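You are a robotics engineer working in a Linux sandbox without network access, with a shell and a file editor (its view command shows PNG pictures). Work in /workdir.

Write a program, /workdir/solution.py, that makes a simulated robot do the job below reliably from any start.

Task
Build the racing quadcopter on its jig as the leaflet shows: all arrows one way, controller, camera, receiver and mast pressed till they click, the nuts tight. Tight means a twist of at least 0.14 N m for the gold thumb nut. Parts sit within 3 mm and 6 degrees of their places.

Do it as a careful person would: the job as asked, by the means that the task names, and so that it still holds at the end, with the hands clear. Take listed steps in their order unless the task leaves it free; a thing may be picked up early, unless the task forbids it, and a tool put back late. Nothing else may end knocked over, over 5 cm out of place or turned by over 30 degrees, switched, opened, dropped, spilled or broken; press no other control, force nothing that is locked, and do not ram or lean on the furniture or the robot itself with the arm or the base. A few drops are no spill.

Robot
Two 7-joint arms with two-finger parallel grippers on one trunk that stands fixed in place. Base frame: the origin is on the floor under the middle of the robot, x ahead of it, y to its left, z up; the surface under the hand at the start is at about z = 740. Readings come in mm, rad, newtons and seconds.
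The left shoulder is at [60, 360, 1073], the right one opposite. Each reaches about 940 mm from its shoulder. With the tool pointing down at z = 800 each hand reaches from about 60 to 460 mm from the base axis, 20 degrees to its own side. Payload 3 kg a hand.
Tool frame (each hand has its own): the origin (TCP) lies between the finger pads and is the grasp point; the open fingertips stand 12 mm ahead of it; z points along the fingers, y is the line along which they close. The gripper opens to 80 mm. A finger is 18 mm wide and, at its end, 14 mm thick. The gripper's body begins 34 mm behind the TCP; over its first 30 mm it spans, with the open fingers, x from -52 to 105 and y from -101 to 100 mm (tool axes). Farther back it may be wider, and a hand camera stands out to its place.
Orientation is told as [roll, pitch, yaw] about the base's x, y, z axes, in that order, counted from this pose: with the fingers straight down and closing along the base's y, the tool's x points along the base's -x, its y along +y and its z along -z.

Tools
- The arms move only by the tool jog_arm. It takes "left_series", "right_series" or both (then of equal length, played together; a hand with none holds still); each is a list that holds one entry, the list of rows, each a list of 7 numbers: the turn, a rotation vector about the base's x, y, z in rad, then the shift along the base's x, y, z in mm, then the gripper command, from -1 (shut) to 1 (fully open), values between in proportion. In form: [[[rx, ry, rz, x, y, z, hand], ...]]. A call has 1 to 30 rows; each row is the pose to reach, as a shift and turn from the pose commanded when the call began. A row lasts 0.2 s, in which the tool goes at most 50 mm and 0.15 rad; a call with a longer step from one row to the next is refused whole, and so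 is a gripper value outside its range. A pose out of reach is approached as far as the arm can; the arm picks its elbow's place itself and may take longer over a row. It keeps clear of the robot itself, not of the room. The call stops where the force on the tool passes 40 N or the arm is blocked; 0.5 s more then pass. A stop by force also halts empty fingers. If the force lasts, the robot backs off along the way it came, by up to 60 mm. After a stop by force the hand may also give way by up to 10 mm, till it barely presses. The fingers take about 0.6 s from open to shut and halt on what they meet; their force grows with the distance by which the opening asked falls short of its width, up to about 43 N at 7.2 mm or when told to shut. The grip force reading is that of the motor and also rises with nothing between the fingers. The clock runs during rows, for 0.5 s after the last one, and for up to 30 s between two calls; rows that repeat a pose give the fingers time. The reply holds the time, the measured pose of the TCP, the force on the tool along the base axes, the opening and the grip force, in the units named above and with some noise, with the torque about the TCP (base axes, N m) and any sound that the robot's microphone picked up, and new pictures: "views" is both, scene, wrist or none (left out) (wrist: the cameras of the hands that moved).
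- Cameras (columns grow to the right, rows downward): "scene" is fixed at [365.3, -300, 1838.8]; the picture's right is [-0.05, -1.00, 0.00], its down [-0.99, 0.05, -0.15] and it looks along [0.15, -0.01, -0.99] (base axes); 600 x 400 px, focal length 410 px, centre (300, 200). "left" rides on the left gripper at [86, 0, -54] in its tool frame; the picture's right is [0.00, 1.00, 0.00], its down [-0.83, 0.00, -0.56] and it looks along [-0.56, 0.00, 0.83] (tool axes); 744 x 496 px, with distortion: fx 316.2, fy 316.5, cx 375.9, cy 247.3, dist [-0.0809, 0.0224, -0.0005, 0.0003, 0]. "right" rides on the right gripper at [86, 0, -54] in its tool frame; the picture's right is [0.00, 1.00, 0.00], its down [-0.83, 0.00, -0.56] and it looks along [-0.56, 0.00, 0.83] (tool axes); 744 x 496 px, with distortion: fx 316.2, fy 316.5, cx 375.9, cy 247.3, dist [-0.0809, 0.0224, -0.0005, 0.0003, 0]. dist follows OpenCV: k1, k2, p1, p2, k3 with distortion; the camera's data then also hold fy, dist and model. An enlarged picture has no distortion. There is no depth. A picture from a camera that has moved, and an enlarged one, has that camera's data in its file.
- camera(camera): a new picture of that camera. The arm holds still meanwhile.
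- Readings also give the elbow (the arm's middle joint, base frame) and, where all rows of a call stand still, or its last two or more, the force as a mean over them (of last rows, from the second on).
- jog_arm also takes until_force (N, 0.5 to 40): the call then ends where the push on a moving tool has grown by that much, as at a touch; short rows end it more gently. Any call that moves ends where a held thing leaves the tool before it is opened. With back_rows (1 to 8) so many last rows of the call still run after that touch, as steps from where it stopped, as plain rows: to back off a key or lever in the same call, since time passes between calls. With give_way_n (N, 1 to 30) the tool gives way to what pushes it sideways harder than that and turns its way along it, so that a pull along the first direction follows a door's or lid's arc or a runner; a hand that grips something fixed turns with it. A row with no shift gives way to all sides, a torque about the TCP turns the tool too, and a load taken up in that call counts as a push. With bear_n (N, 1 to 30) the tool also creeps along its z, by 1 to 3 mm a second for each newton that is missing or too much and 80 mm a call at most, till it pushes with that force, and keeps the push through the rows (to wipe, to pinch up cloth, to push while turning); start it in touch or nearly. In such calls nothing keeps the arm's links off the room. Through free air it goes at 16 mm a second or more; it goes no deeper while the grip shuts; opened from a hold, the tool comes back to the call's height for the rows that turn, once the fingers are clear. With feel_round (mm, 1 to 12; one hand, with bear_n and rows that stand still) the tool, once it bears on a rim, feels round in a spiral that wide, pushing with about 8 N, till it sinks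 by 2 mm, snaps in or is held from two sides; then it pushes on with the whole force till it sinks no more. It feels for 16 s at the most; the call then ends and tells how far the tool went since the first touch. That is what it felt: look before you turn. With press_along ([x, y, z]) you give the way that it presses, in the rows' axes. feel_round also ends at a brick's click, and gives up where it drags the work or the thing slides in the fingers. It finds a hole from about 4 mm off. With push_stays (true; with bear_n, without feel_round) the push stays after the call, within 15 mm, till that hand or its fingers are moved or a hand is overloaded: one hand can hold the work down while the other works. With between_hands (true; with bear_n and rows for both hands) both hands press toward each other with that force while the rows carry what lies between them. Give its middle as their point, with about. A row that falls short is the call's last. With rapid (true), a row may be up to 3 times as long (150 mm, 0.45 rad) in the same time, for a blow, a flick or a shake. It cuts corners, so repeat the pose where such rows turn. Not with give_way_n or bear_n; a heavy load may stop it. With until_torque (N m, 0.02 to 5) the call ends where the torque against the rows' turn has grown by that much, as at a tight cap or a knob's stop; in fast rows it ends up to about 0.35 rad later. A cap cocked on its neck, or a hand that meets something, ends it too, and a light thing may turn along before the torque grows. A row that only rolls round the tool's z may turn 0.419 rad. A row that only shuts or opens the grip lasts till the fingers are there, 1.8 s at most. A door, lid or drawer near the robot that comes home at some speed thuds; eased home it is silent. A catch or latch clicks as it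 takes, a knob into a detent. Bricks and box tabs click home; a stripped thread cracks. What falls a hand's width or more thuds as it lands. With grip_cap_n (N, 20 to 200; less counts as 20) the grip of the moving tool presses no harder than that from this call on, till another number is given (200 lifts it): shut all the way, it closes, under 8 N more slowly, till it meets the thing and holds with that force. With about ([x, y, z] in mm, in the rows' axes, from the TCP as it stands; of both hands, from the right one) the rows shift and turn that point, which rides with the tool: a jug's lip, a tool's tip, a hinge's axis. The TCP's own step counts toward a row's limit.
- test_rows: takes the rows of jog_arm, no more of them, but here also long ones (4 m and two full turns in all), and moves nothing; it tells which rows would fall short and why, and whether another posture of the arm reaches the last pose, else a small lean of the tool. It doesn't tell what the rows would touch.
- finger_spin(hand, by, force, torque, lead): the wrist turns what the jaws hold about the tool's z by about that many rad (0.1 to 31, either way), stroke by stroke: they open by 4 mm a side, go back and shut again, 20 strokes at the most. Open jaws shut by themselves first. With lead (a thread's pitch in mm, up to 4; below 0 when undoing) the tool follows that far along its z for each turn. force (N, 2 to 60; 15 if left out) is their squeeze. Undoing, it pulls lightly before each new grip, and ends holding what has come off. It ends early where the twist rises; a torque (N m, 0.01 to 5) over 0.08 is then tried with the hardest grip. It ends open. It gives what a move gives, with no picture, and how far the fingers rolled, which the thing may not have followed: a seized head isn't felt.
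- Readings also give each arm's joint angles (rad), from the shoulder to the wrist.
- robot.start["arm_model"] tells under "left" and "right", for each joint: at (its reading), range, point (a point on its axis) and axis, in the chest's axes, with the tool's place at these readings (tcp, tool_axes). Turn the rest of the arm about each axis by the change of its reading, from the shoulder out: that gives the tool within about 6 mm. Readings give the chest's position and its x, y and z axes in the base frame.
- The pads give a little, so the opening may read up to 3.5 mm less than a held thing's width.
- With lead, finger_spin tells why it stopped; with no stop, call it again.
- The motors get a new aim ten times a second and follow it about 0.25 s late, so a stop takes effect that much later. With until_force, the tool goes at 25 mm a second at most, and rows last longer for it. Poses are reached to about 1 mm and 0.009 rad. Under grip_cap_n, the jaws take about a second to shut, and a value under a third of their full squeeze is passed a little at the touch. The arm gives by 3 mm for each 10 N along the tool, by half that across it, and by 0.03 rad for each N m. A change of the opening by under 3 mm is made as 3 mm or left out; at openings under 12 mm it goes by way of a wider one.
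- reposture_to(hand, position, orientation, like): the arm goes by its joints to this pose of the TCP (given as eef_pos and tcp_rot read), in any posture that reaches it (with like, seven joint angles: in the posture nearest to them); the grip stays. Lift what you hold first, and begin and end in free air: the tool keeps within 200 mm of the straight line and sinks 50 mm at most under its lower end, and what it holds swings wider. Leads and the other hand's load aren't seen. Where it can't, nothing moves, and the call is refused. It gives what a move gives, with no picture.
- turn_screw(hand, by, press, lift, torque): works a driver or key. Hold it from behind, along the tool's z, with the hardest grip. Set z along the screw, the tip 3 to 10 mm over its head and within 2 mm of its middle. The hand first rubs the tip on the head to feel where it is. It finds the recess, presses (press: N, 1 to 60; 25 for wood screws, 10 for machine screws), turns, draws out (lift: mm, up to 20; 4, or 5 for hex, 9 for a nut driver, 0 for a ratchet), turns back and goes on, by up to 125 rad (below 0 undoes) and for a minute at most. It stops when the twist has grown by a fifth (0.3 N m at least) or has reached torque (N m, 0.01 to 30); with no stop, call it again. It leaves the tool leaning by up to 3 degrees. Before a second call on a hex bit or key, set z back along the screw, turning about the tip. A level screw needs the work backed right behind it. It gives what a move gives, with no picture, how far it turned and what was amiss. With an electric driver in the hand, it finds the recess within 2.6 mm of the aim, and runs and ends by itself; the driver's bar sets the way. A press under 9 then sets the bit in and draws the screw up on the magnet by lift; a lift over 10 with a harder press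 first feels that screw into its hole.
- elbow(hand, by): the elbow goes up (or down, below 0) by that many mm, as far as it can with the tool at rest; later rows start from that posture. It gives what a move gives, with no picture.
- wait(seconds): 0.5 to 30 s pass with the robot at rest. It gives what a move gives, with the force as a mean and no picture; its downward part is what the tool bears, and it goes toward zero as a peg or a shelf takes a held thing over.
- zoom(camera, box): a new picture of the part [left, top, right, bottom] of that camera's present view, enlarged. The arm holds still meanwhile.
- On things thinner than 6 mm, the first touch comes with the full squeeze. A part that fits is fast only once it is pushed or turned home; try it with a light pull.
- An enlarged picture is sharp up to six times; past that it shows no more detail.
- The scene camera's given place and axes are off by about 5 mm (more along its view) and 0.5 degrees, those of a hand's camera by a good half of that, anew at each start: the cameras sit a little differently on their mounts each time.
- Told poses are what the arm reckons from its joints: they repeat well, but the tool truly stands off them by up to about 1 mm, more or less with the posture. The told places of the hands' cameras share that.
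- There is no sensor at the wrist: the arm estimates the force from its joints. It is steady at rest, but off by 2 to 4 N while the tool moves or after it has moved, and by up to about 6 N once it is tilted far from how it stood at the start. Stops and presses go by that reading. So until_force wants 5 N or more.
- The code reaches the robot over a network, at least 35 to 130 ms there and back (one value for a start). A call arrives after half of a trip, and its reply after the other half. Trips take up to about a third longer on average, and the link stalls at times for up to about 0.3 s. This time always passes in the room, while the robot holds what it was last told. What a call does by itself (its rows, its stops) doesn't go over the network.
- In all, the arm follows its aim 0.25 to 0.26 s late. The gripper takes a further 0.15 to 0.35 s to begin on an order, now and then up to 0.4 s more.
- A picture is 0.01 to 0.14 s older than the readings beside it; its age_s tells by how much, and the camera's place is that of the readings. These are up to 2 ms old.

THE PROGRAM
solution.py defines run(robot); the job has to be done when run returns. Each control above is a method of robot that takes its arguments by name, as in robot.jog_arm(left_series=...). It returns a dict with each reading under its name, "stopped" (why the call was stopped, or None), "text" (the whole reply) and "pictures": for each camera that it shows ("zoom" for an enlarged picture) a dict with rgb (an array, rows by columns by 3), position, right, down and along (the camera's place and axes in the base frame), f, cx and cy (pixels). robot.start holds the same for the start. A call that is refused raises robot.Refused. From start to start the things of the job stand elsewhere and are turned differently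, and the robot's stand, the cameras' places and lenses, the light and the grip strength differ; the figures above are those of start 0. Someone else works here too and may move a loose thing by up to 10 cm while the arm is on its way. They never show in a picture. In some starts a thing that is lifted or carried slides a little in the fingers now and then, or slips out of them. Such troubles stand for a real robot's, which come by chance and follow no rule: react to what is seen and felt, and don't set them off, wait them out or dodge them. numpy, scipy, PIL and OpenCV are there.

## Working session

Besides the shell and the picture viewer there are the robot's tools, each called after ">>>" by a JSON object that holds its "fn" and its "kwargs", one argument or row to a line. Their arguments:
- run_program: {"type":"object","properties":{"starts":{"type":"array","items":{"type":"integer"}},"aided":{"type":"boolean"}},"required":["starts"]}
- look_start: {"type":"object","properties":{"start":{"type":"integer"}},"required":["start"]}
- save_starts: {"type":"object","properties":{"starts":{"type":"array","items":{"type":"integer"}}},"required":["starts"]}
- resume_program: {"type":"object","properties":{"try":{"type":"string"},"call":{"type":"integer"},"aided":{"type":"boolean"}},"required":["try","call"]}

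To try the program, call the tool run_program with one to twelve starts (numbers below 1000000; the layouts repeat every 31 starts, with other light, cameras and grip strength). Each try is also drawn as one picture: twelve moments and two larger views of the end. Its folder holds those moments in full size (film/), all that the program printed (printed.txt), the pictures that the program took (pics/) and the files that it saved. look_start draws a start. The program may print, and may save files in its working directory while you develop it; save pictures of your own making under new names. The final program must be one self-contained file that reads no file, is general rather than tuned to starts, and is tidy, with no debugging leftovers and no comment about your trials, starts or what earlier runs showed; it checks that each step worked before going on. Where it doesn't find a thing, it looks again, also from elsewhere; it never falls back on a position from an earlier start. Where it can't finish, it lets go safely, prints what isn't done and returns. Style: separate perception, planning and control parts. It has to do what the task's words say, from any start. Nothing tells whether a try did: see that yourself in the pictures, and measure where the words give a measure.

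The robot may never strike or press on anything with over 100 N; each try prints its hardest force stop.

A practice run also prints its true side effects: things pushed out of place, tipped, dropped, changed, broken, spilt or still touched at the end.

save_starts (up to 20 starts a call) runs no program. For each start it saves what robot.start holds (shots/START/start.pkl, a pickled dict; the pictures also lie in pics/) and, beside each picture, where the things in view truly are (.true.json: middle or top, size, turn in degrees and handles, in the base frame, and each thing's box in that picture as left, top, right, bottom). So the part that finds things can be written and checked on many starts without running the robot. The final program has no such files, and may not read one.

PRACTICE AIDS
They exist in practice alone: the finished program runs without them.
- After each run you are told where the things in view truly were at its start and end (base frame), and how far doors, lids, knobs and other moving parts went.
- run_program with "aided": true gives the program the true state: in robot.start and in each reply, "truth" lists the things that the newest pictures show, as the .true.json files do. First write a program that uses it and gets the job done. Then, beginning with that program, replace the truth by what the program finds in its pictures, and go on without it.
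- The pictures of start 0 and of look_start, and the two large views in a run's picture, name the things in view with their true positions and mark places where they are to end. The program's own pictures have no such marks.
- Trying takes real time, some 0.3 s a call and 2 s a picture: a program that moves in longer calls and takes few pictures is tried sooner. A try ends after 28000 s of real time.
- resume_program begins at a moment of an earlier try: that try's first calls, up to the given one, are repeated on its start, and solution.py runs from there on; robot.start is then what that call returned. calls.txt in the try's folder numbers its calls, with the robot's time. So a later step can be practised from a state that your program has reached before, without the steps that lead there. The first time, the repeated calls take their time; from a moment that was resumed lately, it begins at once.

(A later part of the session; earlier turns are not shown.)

```bash
cd /workdir; cat src/g_arm.py src/h_route.py src/i_grasp.py
```

```text
# =====================================================================================
# Planning, part 1: an arm's kinematics
# =====================================================================================

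WRIST_REACH = 710.0
BALL = unit(np.array([p for p in itertools.product((-1, -0.4, 0.4, 1), repeat=3) if np.abs(p).max() == 1]))


class Arm:
    def __init__(self, start, side):
        self.side, model = side, start["arm_model"][side]
        axes, origin = np.array(start["chest axes"]), np.array(start["chest position"])
        self.rest, self.limits = np.array(model["at"]), np.array(model["range"])
        self.points, self.axes = np.array(model["point"]) @ axes + origin, unit(np.array(model["axis"]) @ axes)
        self.tool = shift(*np.array(model["tcp"]) @ axes + origin)
        self.tool[:3, :3] = Rotation.from_matrix((np.array(model["tool_axes"]) @ axes).T).as_matrix()
        self.shoulder, wrist = self.points[0], apply(inverse(self.tool), self.points[5])
        self.wrist_behind, self.wrist_aside = -wrist[2], norm(wrist[:2])
        self.crosses = np.cross(self.axes[:, None], np.eye(3)[None]).transpose(0, 2, 1)
        self.squares = self.crosses @ self.crosses

    def forward(self, joints):
        """The tool's pose, and each joint's place and axis."""
        angles = (joints - self.rest)[:, None, None]
        links = np.tile(np.eye(4), (7, 1, 1))
        links[:, :3, :3] += np.sin(angles) * self.crosses + (1 - np.cos(angles)) * self.squares
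        links[:, :3, 3] = self.points - np.einsum("kij,kj->ki", links[:, :3, :3], self.points)
        for k in range(1, 7):
            links[k] = links[k - 1] @ links[k]
        points = np.einsum("kij,kj->ki", links[:, :3, :3], self.points) + links[:, :3, 3]
        return links[6] @ self.tool, points, np.einsum("kij,kj->ki", links[:, :3, :3], self.axes)

    def track(self, joints, pose, rounds=12):
        """The joints that reach the pose with the least motion from these, or None."""
        for _ in range(rounds):
            tool, points, axes = self.forward(joints)
            spin = cv2.Rodrigues(pose[:3, :3] @ tool[:3, :3].T)[0].ravel()
            miss = np.r_[(pose[:3, 3] - tool[:3, 3]) / 1000, spin]
            if norm(miss[:3]) < 5e-4 and norm(spin) < 2e-3:
                return joints
            slopes = np.vstack([np.cross(axes, tool[:3, 3] - points).T / 1000, axes.T])
            change = slopes.T @ np.linalg.solve(slopes @ slopes.T + 1e-5 * np.eye(6), miss)
            joints = joints + change * min(1, 0.4 / np.abs(change).max())
        return None

    def stretch(self, pose):
        """How far from the shoulder the wrist is at the least, with the tool in this pose."""
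        shoulder = apply(inverse(pose), self.shoulder)
        return np.hypot(shoulder[2] + self.wrist_behind, norm(shoulder[:2]) - self.wrist_aside)

    def posture(self, pose):
        """The joints that reach the pose with the elbow up, or None."""
        if self.stretch(pose) > WRIST_REACH:
            return None
        behind = pose[:3, 3] - self.wrist_behind * pose[:3, 2] - self.shoulder
        joints = np.array([np.arctan2(behind[1], behind[0]) * self.axes[0, 2], 0.3, 0, 1.8, 0, 1.04, 0])
        tool, _, axes = self.forward(joints)
        joints[6] = np.arctan2(np.cross(tool[:3, 1], pose[:3, 1]) @ axes[6], tool[:3, 1] @ pose[:3, 1])
        joints = self.track(joints, pose, 25)
        if joints is not None:
            joints[6] = self.limits[6].mean() + wrap(joints[6] - self.limits[6].mean())
        return joints

    def slack(self, joints):
        """How far (rad) the joints are from the ends of their ranges; below zero also when the arm is too stretched."""
        stretch = norm(self.forward(joints)[1][5] - self.shoulder) - WRIST_REACH
        return min((joints - self.limits[:, 0]).min(), (self.limits[:, 1] - joints).min()) - max(stretch, 0) / 10

    def balls(self, joints):
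        """Middles and radii of balls that cover the arm from the elbow on; the last three cover the hand."""
        tool, points, axes = self.forward(joints)
        elbow, wrist, flange, beside = points[3], points[5], points[6], 72 * axes[5] * self.axes[0, 2]
        middles = [elbow + 45 * axes[3], elbow - 45 * axes[3], wrist, wrist + beside]
        middles += [flange - height * tool[:3, 2] for height in (20, 85, 150)]
        middles += [elbow + share * (wrist - elbow) + aside * beside
                    for share, aside in ((0.2, 0), (0.4, 0.2), (0.6, 0.7), (0.8, 1))]
        middles += list(apply(tool, [(0, -55, -60), (0, 55, -60), (65, 0, -60)]))
        return np.array(middles), np.array([72, 72, 64, 62, 52, 54, 58, 72, 68, 60, 56, 65, 65, 50.0])
# =====================================================================================
# Planning, part 2: routes through free air
# =====================================================================================

STRIDE, SWING = 46.0, 0.14  # the longest step and turn of one row
PARKS = {"left": shift(360, 520, 1000) @ TOOL_DOWN, "right": shift(380, -380, 990) @ TOOL_DOWN}


def leg(start, end, long_way=False):
    """Rows that lead straight from one pose to another, start and end gently, and turn the short or the long way."""
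    yaw = wrap(heading_of(end) - heading_of(start))
    yaw -= long_way * np.copysign(2 * np.pi, yaw)
    tip = step_between(start, turn(z=-yaw) @ end)[3:]
    travel = end[:3, 3] - start[:3, 3]
    length = max(norm(travel) / STRIDE, np.hypot(yaw, norm(tip)) / SWING, 0.01)
    steps = np.array([0.45] + [1.0] * max(0, int(np.ceil(length - 0.9))) + [0.45] * int(length > 0.45))
    rows = []
    for share in np.cumsum(steps) / steps.sum():
        rows.append(turn(z=share * yaw) @ turn(*share * tip) @ start)
        rows[-1][:3, 3] = start[:3, 3] + share * travel
    return rows


def subdivided(start, end):
    step = step_between(start, end)
    count = int(max(norm(step[:3]) / 49.5, norm(step[3:]) / 0.148)) + 1
    return [moved(start, step * k / count) for k in range(1, count + 1)]


def put_at(pose, place):
    return shift(*place - pose[:3, 3]) @ pose


class Planner:
    """Plans for one arm, while the other one is parked."""

    def __init__(self, world, arm, other):
        self.world, self.arm, self.beside = world, arm, other.balls(other.posture(PARKS[other.side]))

    def arm_clear(self, joints):
        middles, radii = self.arm.balls(joints)
        gaps = norm(middles[:, None] - self.beside[0]) - radii[:, None] - self.beside[1]
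        points = (middles[:, None] + radii[:, None, None] * BALL)[:-3].reshape(-1, 3)
        return gaps.min() > 40 and self.world.rise(points, WIDE, self.world.things) < -5

    def reaches(self, pose):
        joints = self.arm.posture(pose)
        return joints is not None and self.arm.slack(joints) > 0.17 and self.arm_clear(joints)

    def simulate(self, joints, rows):
        """The joints at the end of the rows, or None where the arm would not get through."""
        least = min(0.1, self.arm.slack(joints) - 0.01)
        grace = 0 if self.arm_clear(joints) else 5
        for number, row in enumerate(rows):
            joints = self.arm.track(joints, row)
            if joints is None or self.arm.slack(joints) < least:
                return None
            if number >= grace and (len(rows) - number) % 2 and not self.arm_clear(joints):
                return None
        return joints

    def headroom(self, poses, width, load, margin=ROOMY):
        """How far the hand, with its load, has to go up at each pose to pass over everything."""
        poses, things = np.array(poses), self.world.others(load and load.thing)
        points = [finger_points(width)[::3], PALM_POINTS[::2]]
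        points += [apply(load.hold, part_points(load.thing.kind))] if load else []
        points = placed(poses, np.vstack(points))
        clutter = (self.world.clutter_at(points) - points[..., 2]).max(1) if margin == ROOMY else -np.inf
        return np.maximum(self.world.rise(points, margin, things) + margin, np.minimum(clutter, 60 + self.world.level - poses[:, 2, 3]))

    def crossings(self, start, end):
        """Ways from above the start to above the end: straight across, or by a place where the hand can turn freely."""
        top, shoulder = max(start[2, 3], end[2, 3]), self.arm.shoulder
        hubs = [shoulder + 460 * unit((place - shoulder) * [1, 1, 0]) for place in (self.world.jig.middle, shoulder + [4, -np.sign(shoulder[1]), 0])]
        for hub, long_way, height in itertools.product([None] + hubs, (False, True), (0, top, top + 45, top + 140)):
            first, last = (raised(pose, max(0, height - pose[2, 3])) for pose in (start, end))
            if hub is None:
                yield first, leg(first, last, long_way)
            else:
                there, back = (put_at(pose, np.r_[hub[:2], max(height, self.world.level + 150)]) for pose in (first, last))
                yield first, leg(first, there) + leg(there, back, long_way) + leg(back, last)

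    def route(self, start, joints, end, width, load=None, onward=()):
        """Rows from start to end that touch nothing, and after which the arm can go onward; or None."""
        for first, across in self.crossings(start, end):
            dense = [moved(a, step_between(a, b) * share) for a, b in zip([first] + across, across) for share in (0.33, 0.67, 1)]
            if self.headroom(dense, width, load, WIDE).max() > -2:
                continue
            far = [pose for pose in dense if min(norm((pose - other)[:2, 3]) for other in (start, end)) > 45]
            if far and self.headroom(far, width, load).max() > 0:
                continue
            rows = leg(start, first) + [first] if first[2, 3] > start[2, 3] + 0.5 else []
            rows += across + (across[-1:] + leg(across[-1], end) if across[-1][2, 3] > end[2, 3] + 0.5 else [])
            if self.simulate(joints, rows + list(onward)) is not None:
                return rows
        return None

    def viewpoint(self, pose):
        """The pose, a little way back from this one, from which the open hand's camera looks at what it is to take."""
        for back in (pose @ shift(z=-50), raised(pose, 50)):
            rise = self.headroom([back], FULLY_OPEN, None, WIDE)[0] + 4
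            if rise < 45:
                return raised(back, max(0, rise))
        return None

    def hover(self, pose, width, load, least=10.0):
        """The pose straight above this one from which the hand can set off."""
        for height in np.arange(least, 130, 8):
            if self.headroom([raised(pose, height)], width, load, WIDE)[0] < -3:
                return raised(pose, height)
        return raised(pose, 130)
# =====================================================================================
# Planning, part 3: grasps, ways to let go, and strokes that draw a far part nearer
# =====================================================================================

Grasp = namedtuple("Grasp", "pose opening pinch firm cost")
Release = namedtuple("Release", "turns cost pose rest")
Stroke = namedtuple("Stroke", "start pull cost")
LEANS = np.array([0, 15, -15, 28, -26, -34, 40, 49, 55]) * DEG  # about the closing line; above zero the camera goes up
LEAN_AT_RELEASE = {"standoff": 9 * DEG, "mast": 9 * DEG, "nut": 15 * DEG, "camera": 20 * DEG, "receiver": 20 * DEG,
                   "controller": 30 * DEG, "power board": 30 * DEG}
HOES = ("orange arm", "white arm")


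def tool_frame(across, ahead):
    pose = np.eye(4)
    ahead = unit(ahead - (ahead @ across) * across)
    pose[:3, :3] = np.c_[np.cross(across, ahead), across, ahead]
    return pose


def pinch_poses(pose, pinch):
    """Each way to set the fingers at this pinch of a part: the tool's pose, its lean, and whether it is square on."""
    point, upright = apply(pose, pinch.point), pose[2, 2] > 0.85
    lines = np.outer((1, -1), unit(np.array(pinch.axis, float))) if pinch.axis else at_height(circle(0, 0, 1, 24), 0)
    for across in lines @ pose[:3, :3].T:
        if abs(across[2]) > (0.45 if pinch.axis or upright else 0.14):
            continue
        if upright:
            yield shift(*point) @ tool_frame(across, -pose[:3, 2]) @ shift(z=pinch.sink - 12), 0.0, True
        for closing in [unit(across * [1, 1, 0])] * int(abs(across[2]) < 0.27) + [across] * int(abs(across[2]) > 0.14):
            for lean in LEANS[int(pose[2, 2] > 0.9995):]:
                inset = shift(4.5 * np.clip(lean / 0.5, -1, 1), 0, pinch.sink * (1 - 0.3 * abs(lean)) - 12)
                yield shift(*point) @ tool_frame(closing, -UP) @ turn(y=lean) @ inset, lean, False


def skew_pinches(thing):
    """Pinches along every level line through a small part that is not round from above."""
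    if thing.shape.radius > 45 or thing.kind in ROUND and abs(thing.pose[2, 2]) > 0.7:
        return []
    middle = np.r_[thing.shape.solids[0].middle[:2], thing.shape.middle[2]]
    points, pinches = part_points(thing.kind) - middle, []
    for line in at_height(circle(0, 0, 1, 24)[:12], 0):
        along, aside = np.array([line, np.cross(UP, line)]) @ thing.pose[:3, :3]
        extent = points[np.abs(points @ aside) < 11] @ along
        point = middle + along * (extent.max() + extent.min()) / 2
        pinches.append(Pinch(tuple(point), tuple(along), np.ptp(extent), 5, 0.8, 2.5, True))
    return pinches


def grasps(world, thing, things, pinches):
    """The grasps at these pinches of a part at which the hand touches none of these things, cheapest first."""
    found, spare = [], 0 if "plate" in thing.kind else 1
    for pinch in pinches:
        options = list(pinch_poses(thing.pose, pinch))
        if not options:
            continue
        poses = np.array([option[0] for option in options])
        tips = [placed(poses, (PAD[PAD[:, 1] == 0] + [0, pinch.width / 2, 0]) * [1, side, 1])[..., 2].min(1) for side in (1, -1)]
        limit = apply(thing.pose, pinch.point)[2] - np.minimum(tips[0], tips[1]) - 10 * np.abs(poses[:, 2, 1]) - pinch.least + 1e-6
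        shut = np.maximum(finger_rise(world, poses, pinch.width, things) + spare, palm_rise(world, poses, things + [thing]))
        todo = np.flatnonzero(shut < limit)
        for play, price in ((13, 0.0), (7.5, 0.5)):
            opening = min(pinch.width + play, FULLY_OPEN)
            if not len(todo):
                break
            rise = np.maximum(shut[todo], finger_rise(world, poses[todo], opening, things + [thing]) + spare).clip(0)
            fits = rise < limit[todo]
            chosen, rise, todo = todo[fits], rise[fits], todo[~fits]
            if not len(chosen):
                continue
            final = poses[chosen].copy()
            final[:, 2, 3] += rise
            palm = placed(final, PALM_POINTS[::3])
            price = price + 0.5 * (finger_rise(world, final, opening, things, WIDE) > 1)
            price = price + 0.5 * (palm_rise(world, final, things, ROOMY) > -3)
            price = price + 1.5 * ((world.clutter_at(palm) > palm[..., 2]).sum(1) > 2)
            for pose, index, extra in zip(final, chosen, price + rise / 8):
                _, lean, square = options[index]
                found.append(Grasp(pose, opening, pinch, square and pinch.cost < 1, pinch.cost + abs(lean) * 1.5 + extra))
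    return sorted(found, key=lambda grasp: grasp.cost)


def load_of(thing, tool, pinch):
    """The load as the fingers leave it when they shut at that pinch: square between their pads."""
    hold = inverse(tool) @ thing.pose
    point = apply(hold, pinch.point)
    if pinch.axis:
        line = hold[:3, :3] @ unit(np.array(pinch.axis, float))
        spin = np.cross(line * np.sign(line[1]), ACROSS) * ([0, 0, 1] if "plate" in thing.kind else 1)
    else:
        spin = np.cross(hold[:3, 2], hold[:3, 2] * [1, 0, 1])
    hold = shift(*point * [1, 0, 1]) @ turn(*spin) @ shift(*-point) @ hold
    if thing.kind == "standoff" and hold[2, 2] > 0:  # its two ends are alike
        hold = hold @ shift(z=30) @ turn(x=np.pi)
    return Load(thing, hold, pinch)


def seat_options(world, seat, load):
    """The ways to bring a part to its seat, as (cost, tool pose, opening at which to let go), cheapest first."""
    spins = np.linspace(0, 2 * np.pi, 24, endpoint=False) if seat.kind in ROUND else [0]
    poses = np.array([world.jig.pose @ seat.pose @ turn(z=spin) @ inverse(load.hold) for spin in spins])
    things, width = world.others(load.thing) + world.to_come(seat), load.pinch.width
    shut, options = hand_rise(world, poses, width, things), {}
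    for play, price in ((5, 1.0), (8, 0.4), (13, 0.0)):
        opening = min(width + play, FULLY_OPEN)
        rise = np.maximum(shut, finger_rise(world, poses, opening, things))
        price = price + 0.5 * (finger_rise(world, poses, opening, things, WIDE) > 0.5)
        options.update({k: (price[k], poses[k], opening) for k in np.flatnonzero(rise < 0.6)})
    return sorted(options.values(), key=lambda option: option[0])


@functools.cache
def turns_to_upright(kind):
    """For each rest of a part, how many times it has to be set down anew until it stands upright."""
    ups = [rest[2, :3] for rest in rests(kind)]
    lines = [unit(np.array(pinch.axis or ALONG, float)) for pinch in PINCHES[kind]]
    counts = [0] + [4] * (len(ups) - 1)
    for _, (a, b) in itertools.product(range(3), itertools.permutations(range(len(ups)), 2)):
        if ups[a] @ ups[b] > -0.3 and any(abs(line @ ups[a]) < 0.3 and abs(line @ ups[b]) < 0.3 for line in lines):
            counts[a] = min(counts[a], counts[b] + 1)
    return counts


def opening_for(load):
    return min(load.pinch.width + 9, FULLY_OPEN)


def releases(level, load):
    """The ways to set the load down at the origin of a bare table, best first. A skew load keeps its side down."""
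    kind, found = load.thing.kind, []
    hand = np.vstack([finger_points(opening_for(load))[::2], PALM_POINTS[::3]])
    margins = np.where(hand[:, 2] < -33, 3.0, 0.2)
    for number, rest in enumerate(rests(kind)):
        if kind in ROUND and number:
            down = inverse(load.hold)[:2, 2]
            rest = rest @ turn(z=np.arctan2(-rest[2, 1], -rest[2, 0]) - np.arctan2(down[1], down[0]))
        tool = rest @ inverse(load.hold)
        if abs(tool[2, 1]) > 0.45 or load.pinch.skew and number != rest_of(kind, load.thing.pose):
            continue
        for lean in np.arange(0, LEAN_AT_RELEASE.get(kind, 6 * DEG) + 1e-6, 3 * DEG):
            pose = turn(*tool[:3, 1] * lean * np.sign(np.cross(tool[:3, 2], -UP) @ tool[:3, 1])) @ rest
            pose = raised(pose, -apply(pose, load.thing.shape.corners)[:, 2].min())
            drop = max(0.0, (margins - apply(pose @ inverse(load.hold), hand)[:, 2]).max())
            if drop < (2.5 if load.thing.shape.radius < 50 else 7) and (pose @ inverse(load.hold))[2, 2] < -0.35:
                found.append(Release(turns_to_upright(kind)[number], 4 * lean + drop / 3, raised(pose, level + drop), raised(rest, level)))
                break
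    return sorted(found, key=lambda release: release[:2])


def free_spots(world, thing, shoulders, avoid):
    """Places on the bare table, within easy reach from these shoulders, that have room for a part; best first."""
    jig, pitch = world.jig.middle, 5.0
    places = np.stack(np.mgrid[jig[0] - 340:jig[0] + 150:pitch, jig[1] - 420:jig[1] + 520:pitch], -1)
    taken = world.heights(places, WIDE, world.others(thing)) > world.level + 1
    taken |= world.clutter_at(places) > world.level + 1
    taken |= (np.abs(places - jig[:2]) < np.abs(world.jig.high - jig)[:2] + 15).all(-1)
    room = distance_transform_edt(np.pad(~taken, 1))[1:-1, 1:-1] * pitch
    reach = np.max([norm(places - shoulder[:2]) for shoulder in shoulders], axis=0)
    cost = (-np.minimum(room - 0.8 * thing.shape.radius, 40) / 12 + np.maximum(reach - 660, 0) / 30
            + norm(places - thing.middle[:2]) / 600 + norm(places - jig[:2]) / 400)
    for out, distance in world.walls:
        cost += np.maximum(130 - distance + places @ out[:2], 0) / 30
    for other in avoid:
        cost += np.maximum(150 + thing.shape.radius / 2 - norm(places - other.middle[:2]), 0) / 15
    cost[(room < min(thing.shape.radius, 34) + 4) | (reach > 780)] = np.inf
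    spots = []
    while len(spots) < 16 and np.isfinite(cost.min()):
        spots.append(places[np.unravel_index(cost.argmin(), cost.shape)])
        cost[norm(places - spots[-1]) < 35] = np.inf
    return spots


def is_hoe(load):
    """Whether a motor arm is held by its motor so that its bar slopes away from the hand."""
    bar = -load.hold[:3, 0]
    return load.thing.kind in HOES and bar[2] > 0.4 and abs(bar[1]) < 0.15 and inverse(load.hold)[0, 3] > 80


def strokes(world, load, target, shoulder, things):
    """The ways to lower the bar's end behind a far part and to draw that toward the shoulder, cheapest first."""
    home, points, found = np.arctan2(*(shoulder - target.middle)[1::-1]), apply(target.pose, part_points(target.kind)), []
    bar, tip = apply(load.hold, part_points(load.thing.kind)), SHAPES[load.thing.kind].corners[:, 0].min()
    aims = [apply(target.pose, pinch.point) for pinch in PINCHES[target.kind] if pinch.cost < 1][:3 if target.shape.radius > 50 else 1]
    for aim, aside in itertools.product(aims, (0, 10, -10, 20, -20, 30, -30, 42, -42)):
        frame = flat(*aim[:2], target.low[2], home + aside * DEG)
        pulls = np.arange(8, 121, 8)
        path = world.heights(points[:, :2] + pulls[:, None, None] * frame[:2, 0], WIDE, things).max(1) < target.low[2] + 1
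        length = pulls[np.cumprod(path) > 0].max(initial=0) - 12
        band = apply(inverse(frame), points)
        band = band[np.abs(band[:, 1]) < 10]
        for slope in np.array([38, 32, 26, 21]) * DEG if length > 30 else []:
            behind = (band[:, 0] - (band[:, 2] + 0.5) / np.tan(slope)).min() - 2
            start = frame @ shift(behind, 0, 2.5) @ turn(y=-slope) @ shift(-tip) @ inverse(load.hold)
            poses = np.array([shift(*frame[:3, 0] * pull) @ start for pull in np.linspace(0, length + 6, 12)])
            clear = (hand_rise(world, poses, load.pinch.width, things, WIDE) < -2) & (world.rise(placed(poses, bar), WIDE, things) < -1)
            pull = (length + 6) * (np.cumprod(clear).sum() - 1) / 11
            if pull > 35 and hand_rise(world, poses[:1], load.pinch.width, [target], WIDE)[0] < -2:
                found.append(Stroke(start, pull * frame[:3, 0], abs(aside) / 40 - 3 * slope - pull / 40))
    return sorted(found, key=lambda stroke: stroke.cost)
```

```bash
cd /workdir; cat src/j_tactics.py src/k_hand.py tmp/mock.py dev.py
```

```text
# =====================================================================================
# Planning, part 4: what to do next with a part.
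# A goal is what the part is wanted for: a seat to fill, or a far part to draw nearer with it.
# =====================================================================================

Move = namedtuple("Move", "side grasp direct")  # direct: in this grasp the part can serve its goal at once
EASY_STRETCH = 688.0


def turn_between(start, end):
    return norm(step_between(start, end)[3:])


class Tactics:
    def __init__(self, world, planners):
        self.world, self.planners, self.verdicts = world, planners, {}

    def nearest_side(self, thing):
        return min(self.planners, key=lambda side: norm(thing.middle - self.planners[side].arm.shoulder))

    def side_for(self, goal):
        return self.nearest_side(goal) if isinstance(goal, Thing) else "right"

    def last_seat(self, thing):
        return self.world.open_seats(thing.kind)[-1]

    def strain(self, side, pose):
        return max(0.0, self.planners[side].arm.stretch(pose) - EASY_STRETCH) / 10

    def can_take(self, side, grasp):
        """Whether the arm gets to the grasp, to the place above it, and to the place from which it looks at it."""
        planner = self.planners[side]
        if not planner.reaches(grasp.pose):
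            return False
        poses = planner.viewpoint(grasp.pose), planner.hover(grasp.pose, FULLY_OPEN, None)
        return all(pose is not None and planner.reaches(pose) for pose in poses)

    def all_grasps(self, thing, things):
        """Pairs of side and grasp that are not plainly too far; the skew ones come last."""
        for pinches in (PINCHES[thing.kind], skew_pinches(thing)):
            for grasp, side in itertools.product(grasps(self.world, thing, things, pinches), ("right", "left")):
                if self.planners[side].arm.stretch(grasp.pose) < WRIST_REACH:
                    yield side, grasp

    def seat_poses(self, seat, load, start):
        """The (tool pose, opening to let go) pairs with which the right hand can seat the load, best first."""
        options = seat_options(self.world, seat, load)
        options.sort(key=lambda option: option[0] + 0.1 * turn_between(start, option[1]) + 0.15 * abs(heading_of(option[1])))
        return ((pose, opening) for _, pose, opening in options if self.planners["right"].reaches(pose))

    def strokes(self, target, load, things):
        """The strokes on a far part that the nearer arm can make with this load, best first."""
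        side = self.nearest_side(target)
        planner = self.planners[side]
        options = strokes(self.world, load, target, planner.arm.shoulder, things)
        options.sort(key=lambda stroke: stroke.cost + self.strain(side, stroke.start))
        return (stroke for stroke in options if all(
            planner.reaches(pose) for pose in (stroke.start, raised(stroke.start, 40), shift(*stroke.pull) @ stroke.start)))

    def serves(self, thing, grasp, goal):
        load = load_of(thing, grasp.pose, grasp.pinch)
        if isinstance(goal, Thing):
            return is_hoe(load) and any(self.strokes(goal, load, self.world.others(thing, goal)))
        return grasp.firm and any(self.seat_poses(goal, load, grasp.pose))

    def first_release(self, thing, grasp):
        load = load_of(thing, grasp.pose, grasp.pinch)
        return next(iter(releases(self.world.level, load)), None)

    def promising(self, thing, goal, things):
        """Whether a part that lay there could next be used for the goal, or at least be turned toward upright."""
        side, turns = self.side_for(goal), turns_to_upright(thing.kind)[rest_of(thing.kind, thing.pose)]
        for grasp in grasps(self.world, thing, things, PINCHES[thing.kind]):
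            if self.strain(side, grasp.pose) == 0:
                release = turns and self.first_release(thing, grasp)
                useful = release and release.turns < turns if turns else self.serves(thing, grasp, goal)
                if useful and self.can_take(side, grasp):
                    return True
        return False

    def set_downs(self, side, load, start, goal, avoid=()):
        """Tool poses at which to let go of the load so that it is nearer to its goal, each with the part's pose then."""
        world, thing, planner = self.world, load.thing, self.planners[side]
        things = world.others(thing)
        later = things + ([] if isinstance(goal, Thing) else world.to_come(goal))
        spots = free_spots(world, thing, [planner.arm.shoulder, self.planners[self.side_for(goal)].arm.shoulder], avoid)
        for release, spot in itertools.product(releases(world.level, load)[:2], spots):
            ahead = heading_of(start) - heading_of(release.pose @ inverse(load.hold))
            frames = np.array([flat(*spot, 0, ahead + k * np.pi / 6) for k in sorted(range(-6, 6), key=abs)])
            tools, points = frames @ release.pose @ inverse(load.hold), placed(frames @ release.rest, part_points(thing.kind))
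            free = world.heights(points[..., :2], ROOMY, things).max(1) < world.level + 1
            free &= (world.clutter_at(points) > world.level + 1).mean(1) < 0.1
            free &= hand_rise(world, tools, opening_for(load), things, WIDE) < 0.6
            for frame, tool in zip(frames[free], tools[free]):
                if self.strain(side, tool) == 0 and planner.reaches(tool):
                    if self.promising(Thing(thing.kind, frame @ release.rest, 2.0), goal, later):
                        yield tool, frame @ release.rest

    def direct_moves(self, thing, goal, start):
        side, options = self.side_for(goal), grasps(self.world, thing, self.world.others(thing), PINCHES[thing.kind])
        for grasp in sorted(options, key=lambda grasp: self.effort(side, grasp, start)):
            if self.strain(side, grasp.pose) < 3 and self.serves(thing, grasp, goal) and self.can_take(side, grasp):
                yield Move(side, grasp, True)

    def effort(self, side, grasp, start):
        return (grasp.cost + 0.25 * turn_between(start, grasp.pose) + 0.1 * abs(heading_of(grasp.pose))
                + self.strain(side, grasp.pose) + 0.3 * (side == "left"))

    def moves(self, thing, goal, at_once, starts):
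        """The ways to take a part with the hands that stand at these starts, best first."""
        if at_once and self.side_for(goal) in starts:
            yield from self.direct_moves(thing, goal, starts[self.side_for(goal)])
        ranked = []
        for side, grasp in self.all_grasps(thing, self.world.others(thing)):
            release = side in starts and self.first_release(thing, grasp)
            if release:
                ranked.append((10 * release.turns + release.cost + self.effort(side, grasp, starts[side]), side, grasp))
        reachable = (entry for entry in sorted(ranked, key=lambda entry: entry[0]) if self.can_take(*entry[1:]))
        for _, side, grasp in itertools.islice(reachable, 12):
            load = load_of(thing, grasp.pose, grasp.pinch)
            if any(self.set_downs(side, load, grasp.pose, goal)):
                yield Move(side, grasp, False)

    def awkward(self, thing):
        """Whether a part would be hard to take, if it stayed where it is until its turn."""
        place = thing.kind, *np.round(thing.middle / 4)
        if place not in self.verdicts:
            later = self.world.fixed() + self.world.to_come(self.last_seat(thing))
            self.verdicts[place] = not any(self.strain(side, grasp.pose) == 0 and self.can_take(side, grasp)
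                                           for side, grasp in self.all_grasps(thing, later))
        return self.verdicts[place]

    def fewest_in_the_way(self, thing, ways):
        """The loose parts that block that one of the ways which has the fewest; a way is a test for one part."""
        near = [other for other in self.world.loose() if other is not thing and norm(other.middle - thing.middle) < 330]
        return min(([other for other in near if blocks(other)] for blocks in itertools.islice(ways, 25)), key=len, default=None)

    def pinch_blockers(self, thing):
        """The loose parts that keep the hands from a part; None if no hand would reach it even without them."""
        return self.fewest_in_the_way(thing, (
            lambda other, grasp=grasp: hand_rise(self.world, grasp.pose[None], grasp.opening, [other])[0] > 0.05
            for side, grasp in self.all_grasps(thing, self.world.fixed())
            if self.planners[side].reaches(grasp.pose)))

    def stroke_blockers(self, target):
        """The loose parts that are in the way of drawing a far part nearer; None if it cannot be done anyhow."""
        hoe = Thing(HOES[0], np.eye(4), 0.0)
        pinch = PINCHES[hoe.kind][-1]
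        loads = [load_of(hoe, pose, pinch) for pose, lean, _ in pinch_poses(hoe.pose, pinch) if round(lean / DEG) in (-34, 49)]

        def blocks(other, stroke, load):
            shares = np.linspace(0, min(1, 70 / norm(stroke.pull)), 8)[:, None, None]
            points = np.vstack([apply(target.pose, part_points(target.kind)) + UP, apply(stroke.start, np.vstack(
                [apply(load.hold, part_points(hoe.kind)), finger_points(pinch.width), PALM_POINTS]))]) + shares * stroke.pull
            return (other.heights(points, WIDE + 2) > points[..., 2] - 3).any()

        return self.fewest_in_the_way(target, (
            functools.partial(blocks, stroke=stroke, load=load) for load in filter(is_hoe, loads)
            for stroke in itertools.islice(self.strokes(target, load, self.world.fixed()), 12)))
# =====================================================================================
# Control, part 1: an arm with its gripper and camera
# =====================================================================================

GRIP_CAP = 60.0  # above the full squeeze; it only makes the fingers shut more gently


def camera_pose(picture):
    pose = shift(*picture["position"])
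    axes = np.array([picture["right"], picture["down"], picture["along"]]).T
    pose[:3, :3] = Rotation.from_matrix(axes).as_matrix()
    return pose


class Dropped(Exception):
    """The part has left the fingers."""


class Hand:
    """Moves count from the measured pose, so that each one also makes up for what the one before fell short."""

    def __init__(self, robot, side):
        self.robot, self.side, self.arm = robot, side, Arm(robot.start, side)
        self.opening, self.load, self.least_width, self.sounds = FULLY_OPEN, None, 0.0, ""
        self.read(robot.start)
        picture = robot.start["pictures"][side]
        self.mount = inverse(self.pose) @ camera_pose(picture)
        self.lens, self.neutral = View(picture, np.eye(4)), table_colour([picture["rgb"]])

    def read(self, reply):
        def reading(name):
            return np.array(reply[f"{self.side}_{name}"], float)

        self.pose = np.eye(4)
        self.pose[:3, :3] = Rotation.from_euler("xyz", reading("tcp_rot")).as_matrix() @ TOOL_DOWN[:3, :3]
        self.pose[:3, 3] = reading("eef_pos")
        self.joints, self.width, self.force = reading("joint angles"), float(reading("width")), reading("force")
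        self.stopped, self.sounds = reply["stopped"], self.sounds + str(reply.get("heard") or "")
        log.reply(self, reply)  #dev
        if self.load and self.width < self.least_width:
            raise Dropped

    def use(self, tool, **arguments):
        self.read(getattr(self.robot, tool)(hand=self.side, **arguments))

    def jog(self, steps, **options):
        """One call with these steps (a shift, then a turn) from the present aim. Returns why it stopped, or None."""
        grip = float(np.clip(2 * self.opening / FULLY_OPEN - 1, -1, 1))
        rows = [[float(number) for number in (*step[3:], *step[:3], grip)] for step in steps]
        log.call(self, rows, options)  #dev
        self.read(self.robot.jog_arm(**{f"{self.side}_series": [rows]}, **options))
        return self.stopped

    def follow(self, poses, **options):
        """Goes through the poses. Returns why it did not get to the last one, or None."""
        poses = list(poses)
        while poses:
            poses = subdivided(self.pose, poses[0]) + poses[1:]
            steps = [step_between(self.pose, pose) for pose in poses[:30]]
            steps = list(itertools.takewhile(lambda step: norm(step[3:]) < 2.9, steps))
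            if self.jog(steps, **options):
                return self.stopped
            miss, poses = step_between(self.pose, poses[len(steps) - 1]), poses[len(steps):]
            if norm(miss[:3]) > 15 or norm(miss[3:]) > 0.12:
                return "the arm fell short"
        return None

    def go(self, pose, **options):
        return self.follow(leg(self.pose, pose), **options)

    def creep(self, pose, stride, **options):
        """Goes straight to the pose in rows of about that length."""
        step = step_between(self.pose, pose)
        count = int(np.clip(np.ceil(max(norm(step[:3]) / stride, norm(step[3:]) / 0.05)), 1, 30))
        return self.jog([step * (k + 1) / count for k in range(count)], **options)

    def hold_still(self, rows=1):
        self.jog(np.zeros((rows, 6)))

    def touch(self, pose, stride, force, near):
        """Creeps toward the pose till the hand meets something, and returns whether it did.

        The force reading wanders, so a stop that is not near the height expected counts only if it comes twice.
        """
        for _ in range(4):
            height = self.pose[2, 3]
            if not self.creep(pose, stride, until_force=force):
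                return False
            if self.pose[2, 3] < near or self.pose[2, 3] > height - 0.4:
                break
        return True

    def grip(self, opening):
        """Moves the fingers; a stop by force halts them, so the order is then given again."""
        self.opening = opening
        for _ in range(3):
            if not self.jog(np.zeros((1, 6)), grip_cap_n=GRIP_CAP):
                break

    def look(self, around=None):
        """A picture; enlarged to show these points, if any are given."""
        camera = self.pose @ self.mount
        if around is None:
            picture = self.robot.camera(camera=self.side)["pictures"][self.side]
        else:
            pixels = np.clip(self.lens.pixels(apply(inverse(camera), around)), 0, self.lens.size)
            share = np.clip((np.ptp(pixels, axis=0) / self.lens.size).max(), 1 / 6, 0.999)
            half = share * self.lens.size / 2
            middle = np.clip((pixels.min(0) + pixels.max(0)) / 2, half, self.lens.size - half)
            edges = np.r_[middle - half, middle + half].tolist()
            picture = self.robot.zoom(camera=self.side, box=edges)["pictures"]["zoom"]
        view = View(picture, camera, [(hand_shape(round(self.width)), self.pose)], self.neutral)
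        log.view(self, view, picture)  #dev
        return view
"""kinematic stand-in for the robot: python3 tmp/mock.py [-v] layouts"""
exec(open('/workdir/tmp/load.py').read())
V='-v' in sys.argv
class L:
    t=0; notes=[]
    def __call__(s,*a):
        if a[0]=='take' and (a[3]!='direct' or abs(a[7])>8): s.notes.append(f"{a[1].replace(' ','')[:7]}:{a[2][0]}{dict(direct='',skew='~',relay='>')[a[3]]}"+(f"{a[7]}" if abs(a[7])>8 else '')+(f"!{a[9]}" if a[9]>688 else ''))
        if a[0]=='stroke': s.notes.append(f'HOE({a[1]},{norm(a[3]):.0f},{a[4]},{a[5]})')
        if V and a[0] in('take','set down','stroke','blocked','tidy'): print(*a,flush=True)
    def say(s,*a): print('   !',*a,flush=True)
    def __getattr__(s,k): return lambda *a:None
log=L(); LIMIT=99; SPINS=6
def jog(h,steps,**o):
    p0=h.pose; h.stopped=None
    for st in steps:
        q=h.arm.track(h.joints,moved(p0,np.array(st)),40)
        if q is None or h.arm.slack(q)<-0.9: print('   ! IK fail',h.side,moved(p0,np.array(st))[:3,3]); break
        h.joints=q; h.pose=moved(p0,np.array(st))
    log.t+=.2*len(steps)+.6; h.width=h.opening if h.opening else h.expect
def use(h,tool,**a):
    if tool=='elbow':
        q=h.arm.posture(h.pose)
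        if q is not None: q[6]+=2*np.pi*round((h.joints[6]-q[6])/2/np.pi); h.joints=q
    h.stopped='torque asked for'
Hand.jog=jog; Hand.use=use
_p=Handler.pinch
def pinch(s,h,t,g): h.expect=g.pinch.width-1.5; return _p(s,h,t,g)
Handler.pinch=pinch
def inspect(s,h,t):
    t.put(t.pose,.4)
    for o in s.world.loose():
        if o.doubt>1 and norm(o.middle-t.middle)<45: o.put(o.pose,.8)
    return True
Scout.inspect=inspect; Scout.measure_load=lambda s,h,v=None:True; Scout.finds_seated=lambda *a:True; Scout.take_stock=lambda *a:None
Handler.press_home=lambda *a:True
def search(s,kind,near=None): raise Unfinished('search '+kind)
Scout.search=search
def again(s,t,near):
    if not s.look_at(near): print('   ! no view',near)
    t.put(t.pose,2)
Scout.find_again=again
class FV:
    def behind(s,b): return s
Hand.look=lambda h,a=None:FV(); build_fit=lambda w,v:Fit(w.jig.pose,1,0)
def setup(n):
    global J
    class R: start=pickle.load(open(f'shots/{n}/start.pkl','rb'))
    J=Job(R); d=pickle.load(open(f'worlds/{n}.pkl','rb')); w=J.world
    w.things=[Thing(*t) for t in d['things']]; w.jig=w.things[0]; w.level,w.walls,w.clutter=d['level'],d['walls'],d['clutter']
    for h in J.rig.hands.values(): h.go(PARKS[h.side])
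    return J
if __name__=='__main__':
  for n in [int(a) for a in sys.argv[1:] if a!='-v']:
    setup(n); t0=time.time(); log.t=0; log.notes=[]; print('==',n,flush=True)
    try:
        for seat in SEATS: J.fill(seat)
        J.withdraw()
    except Unfinished as e: print('   FAILED',e,20-len(J.world.open_seats()))
    print('  ',' '.join(log.notes),f'sim {log.t:.0f} cpu {time.time()-t0:.0f}',flush=True)
import glob,pickle,time,sys
sys.path.insert(0,'/workdir')
for f_ in sorted(glob.glob('/workdir/src/[a-y]_*.py')): exec(compile(open(f_).read(),f_,'exec'))
np.set_printoptions(suppress=True,precision=2,linewidth=170)
import devlog; log=devlog.Log(); LIMIT=99; SPINS=6
cv2.setNumThreads(1)
```

```bash
cd /workdir; cat src/l_rig.py
```

```text
# =====================================================================================
# Control, part 2: moving the arms about, and looking for things
# =====================================================================================

STATIONS = {  # for each round of looking: the camera's place from the jig, how steeply it looks down, and its turn
    "right": [[(-220, -230, 80, 0), (30, -240, 65, 0), (10, 0, 65, 0), (-220, 30, 80, 0)],
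              [(-280, -120, 88, 0), (-100, -240, 75, -35), (90, -230, 58, -20), (-90, 60, 75, 20)]],
    "left": [[(-220, 390, 80, 0), (-110, 220, 68, 0), (10, 400, 65, 0)],
             [(-270, 280, 88, 0), (-100, 430, 75, -25), (70, 330, 58, 0)]]}


class Unfinished(Exception):
    """The job cannot go on."""


class Rig:
    """The two arms. One works while the other one is parked, and an empty hand travels open."""

    def __init__(self, robot, world):
        self.hands = {side: Hand(robot, side) for side in PARKS}
        left, right = (hand.arm for hand in self.hands.values())
        self.planners = {"left": Planner(world, left, right), "right": Planner(world, right, left)}
        self.working = None

    def lift_clear(self, hand, least=0.0):
        planner = self.planners[hand.side]
        heights = [planner.hover(hand.pose, width, hand.load, least)[2, 3] - hand.pose[2, 3]
                   for width in ([hand.width] if hand.load else [hand.width, (hand.width + FULLY_OPEN) / 2, FULLY_OPEN])]
        if max(heights) > 0.5:
            hand.go(raised(hand.pose, max(heights)))

    def travel(self, hand, pose, onward=()):
        """Takes the hand to a pose in free air, from which it can go onward. Returns whether it got there."""
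        if self.working not in (None, hand):
            self.park()
        self.working = hand
        self.lift_clear(hand)
        hand.opening = hand.opening if hand.load else FULLY_OPEN
        if abs(hand.joints[2]) > 0.3:
            hand.use("elbow", by=200)
        rows = self.planners[hand.side].route(hand.pose, hand.joints, pose, max(hand.width, hand.opening), hand.load, onward)
        stopped = rows and hand.follow(rows)
        if stopped or not rows:  #dev
            log.say("travel", hand.side, stopped or "no route", hand.pose[:3, 3].round(), pose[:3, 3].round())  #dev
        if stopped:
            hand.hold_still(3)
        return bool(rows) and not stopped

    def park(self):
        hand = self.working
        for _ in range(3):
            if self.working is None or self.travel(hand, PARKS[hand.side]):
                self.working = None
                return
            hand.go(raised(hand.pose, 40))
        raise Unfinished(f"the {hand.side} arm finds no way back")


class Scout:
    """Takes pictures, and keeps the world up to date with them."""

    def __init__(self, rig, world):
        self.rig, self.world = rig, world

    def look_from(self, hand, place, elevation, yaw=0.0, leeway=180):
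        """A picture from that place of the camera, or from so much nearer; None if the hand cannot get there."""
        planner, back = self.rig.planners[hand.side], unit((hand.arm.shoulder - place) * [1, 1, 0])
        pose = turn(z=yaw) @ turn(y=elevation + np.arcsin((TOOL_DOWN @ hand.mount)[2, 2])) @ TOOL_DOWN
        for distance in range(0, leeway + 1, 20):
            pose[:3, 3] = place + distance * back - pose[:3, :3] @ hand.mount[:3, 3]
            if hand.arm.stretch(pose) < EASY_STRETCH and planner.reaches(pose):
                if planner.headroom([pose], FULLY_OPEN, None)[0] < 0 and self.rig.travel(hand, pose):
                    hand.hold_still()
                    return hand.look()
        return None

    def look_at(self, place, count=2):
        """Up to so many pictures of a place on the table, from different sides."""
        views, bearings = [], []
        tall = [thing for thing in self.world.things
                if thing.high[2] > place[2] + 35 and norm((thing.middle - place)[:2]) > thing.shape.radius / 2]
        for hand in sorted(self.rig.hands.values(),
                           key=lambda hand: norm((place - hand.arm.shoulder)[:2]) - 150 * (hand is self.rig.working)):
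            ahead = np.arctan2(*(place - hand.arm.shoulder)[1::-1])
            for elevation, aside in itertools.product((68, 56, 44), (-20, 20, 0, -50, 50)):
                bearing = ahead + aside * DEG
                eye = place - apply(turn(z=bearing) @ turn(y=elevation * DEG), (250, 0, 0))
                hidden = any(thing.shape.hides(apply(inverse(thing.pose), [place + 15 * UP]), apply(inverse(thing.pose), eye), 8)[0]
                             for thing in tall)
                if len(views) < count and not hidden and all(abs(bearing - other) > 0.3 for other in bearings):
                    view = self.look_from(hand, eye, elevation * DEG, bearing, 0)
                    views, bearings = (views + [view], bearings + [bearing]) if view else (views, bearings)
            if views:
                break
        return views

    def tour(self, hand, number):
        """Pictures of the hand's side of the table, each with the tool's pose."""
        shots = []
        for x, y, elevation, yaw in STATIONS[hand.side][number]:
            view = self.look_from(hand, self.world.jig.middle + [x, y, 330], elevation * DEG, yaw * DEG)
            shots += [(hand.pose, view)] if view else []
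        return shots

    def find_jig(self):
        world, hand, views = self.world, self.rig.hands["right"], []
        ahead = hand.arm.shoulder * [1, 1, 0] + [440, 140, world.level + 340]
        world.jig = Thing("jig", shift(*ahead[:2] + [150, 0], world.level), 1.0)
        for y in (0, 170, -130):
            views += filter(None, [self.look_from(hand, ahead + [0, y, 0], 65 * DEG)])
            entry = find_wooden("jig", views, world.level, world.jig.middle)
            log("jig", entry.pose[:3, 3], entry.score)  #dev
            if entry.score > 0.55:
                world.jig.put(entry.pose, 1.0)
                return world.things.append(world.jig)
        raise Unfinished("the jig is not to be seen")

    def survey(self):
        """Finds the jig, sets the cameras right by it and by the fingers, and then finds everything else."""
        world, hands, shots, finger_views = self.world, list(self.rig.hands.values()), [], []
        for hand in hands:
            hand.go(PARKS[hand.side])
        self.find_jig()
        for number, hand in enumerate(hands):
            own = self.tour(hand, 0)
            finger_views.append(mount_from_fingers(hand.look(apply(hand.pose, FINGERS.corners * 1.1)), hand.pose))
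            hand.mount, hand.neutral = finger_views[-1].camera, table_colour([view.rgb for _, view in own])
            shots += [(number, tool, view) for tool, view in own]
        views = [view for _, _, view in shots]

        def remount():
            for number, tool, view in shots:
                view.camera, view.neutral, view.mask = tool @ hands[number].mount, hands[number].neutral, None

        remount()
        pose = find_wooden("jig", views, world.level, world.jig.middle).pose
        (hands[0].mount, hands[1].mount), pose = calibrate([hand.mount for hand in hands], finger_views, shots, pose)
        world.jig.put(flat(*pose[:3, 3], yaw_of(pose)), 0.3)
        world.level = pose[2, 3]
        remount()
        find_everything(world, views)
        log("missing", KIT - Counter(thing.kind for thing in world.things), [(t.kind, t.middle.round()) for t in world.things if t.kind not in KIT], world.walls)  #dev
        for kind in self.missing_kinds():
            self.follow_hints(kind, 1)
        if self.missing_kinds():
            self.look_around(1)
        log.dump(world)  #dev

    def missing_kinds(self):
        return [kind for kind in SEARCH_ORDER if self.world.missing(kind)]

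    def look_around(self, number):
        hands = sorted(self.rig.hands.values(), key=lambda hand: hand is not self.rig.working)
        self.take_stock([view for hand in hands for _, view in self.tour(hand, number)])

    def follow_hints(self, kind, wanted):
        """Takes a closer look at doubtful finds of a kind, as long as so many of it are missing."""
        for _ in range(3):
            hint = max((hint for hint in self.world.hints if hint.kind == kind), key=lambda hint: hint.score, default=None)
            if hint and self.world.missing(kind) >= wanted:
                self.take_stock(self.look_at(apply(hint.pose, SHAPES[kind].middle)))
                self.world.hints = [other for other in self.world.hints if norm(other.pose[:3, 3] - hint.pose[:3, 3]) > 40]

    def search(self, kind, near=None):
        """Looks for a part until one more of its kind is known: round the place given, at doubtful finds, all over."""
        missing = self.world.missing(kind)
        if near is not None:
            self.take_stock(self.look_at(near))
        for number in (1, 0):
            self.follow_hints(kind, missing)
            if self.world.missing(kind) >= missing:
                self.look_around(number)
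        self.follow_hints(kind, missing)

    def take_stock(self, views):
        """Forgets the parts that are no longer where they were, and looks for all that are missing."""
        gone = [thing for thing in self.world.loose() if missed_in(views, thing, self.world)]
        self.world.things = self.world.others(*gone)
        log("stock", "gone", [thing.kind for thing in gone], "missing", self.missing_kinds())  #dev
        find_parts(self.world, views, self.missing_kinds(), fallen=True)

    def find_again(self, thing, near):
        log("find again", thing.kind, near.round())  #dev
        self.world.things = self.world.others(thing)
        self.search(thing.kind, near)

    def inspect(self, hand, thing):
        """Measures a part, and those beside it, from close by. Returns whether it is still there."""
        hand.hold_still()
        view = hand.look(np.vstack([thing.middle + box(-38, 38, -38, 38, 0, 0), apply(thing.pose, thing.shape.corners * 1.15)]))
        pose, score = close_fit(self.world, thing, view)
        log("inspect", thing.kind, round(score, 2), step_between(thing.pose, pose) * [1, 1, 1, 57, 57, 57])  #dev
        if score < SURE:
            return False
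        thing.put(pose, 0.4)
        for other in self.world.loose():
            if other.doubt > 1 and norm(other.middle - thing.middle) < 60 + other.shape.radius:
                if view.sees(apply(other.pose, other.shape.points)).mean() > 0.7:
                    pose, score = close_fit(self.world, other, view)
                    if score > SURE + 0.1:
                        other.put(pose, 0.8)
        return True

    def measure_load(self, hand, view=None):
        """Measures how the part lies in the fingers, and returns whether that is much as it was thought to be."""
        load = hand.load
        if load.pinch.skew:
            return True
        view = view or hand.look(apply(hand.pose @ load.hold, load.thing.shape.corners * 1.3))
        measured, score = held_fit(view, hand.pose, load)
        hand.load = measured if score > 0.35 else load
        points = part_points(load.thing.kind)
        return norm(apply(hand.load.hold, points) - apply(load.hold, points)).max() < 3 + load.thing.shape.radius / 25

    def finds_seated(self, hand, seat):
        """Whether a part shows on its seat, from where the hand is or else from farther off."""
        home = self.world.jig.pose @ seat.pose
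        hand.hold_still()
        view = hand.look(apply(home, np.vstack([SHAPES[seat.kind].corners * 1.15, box(-35, 35, -35, 35, 0, 0)])))
        return is_seated(self.world, seat, view) or any(
            is_seated(self.world, seat, view) for view in self.look_at(apply(home, SHAPES[seat.kind].middle)))
```

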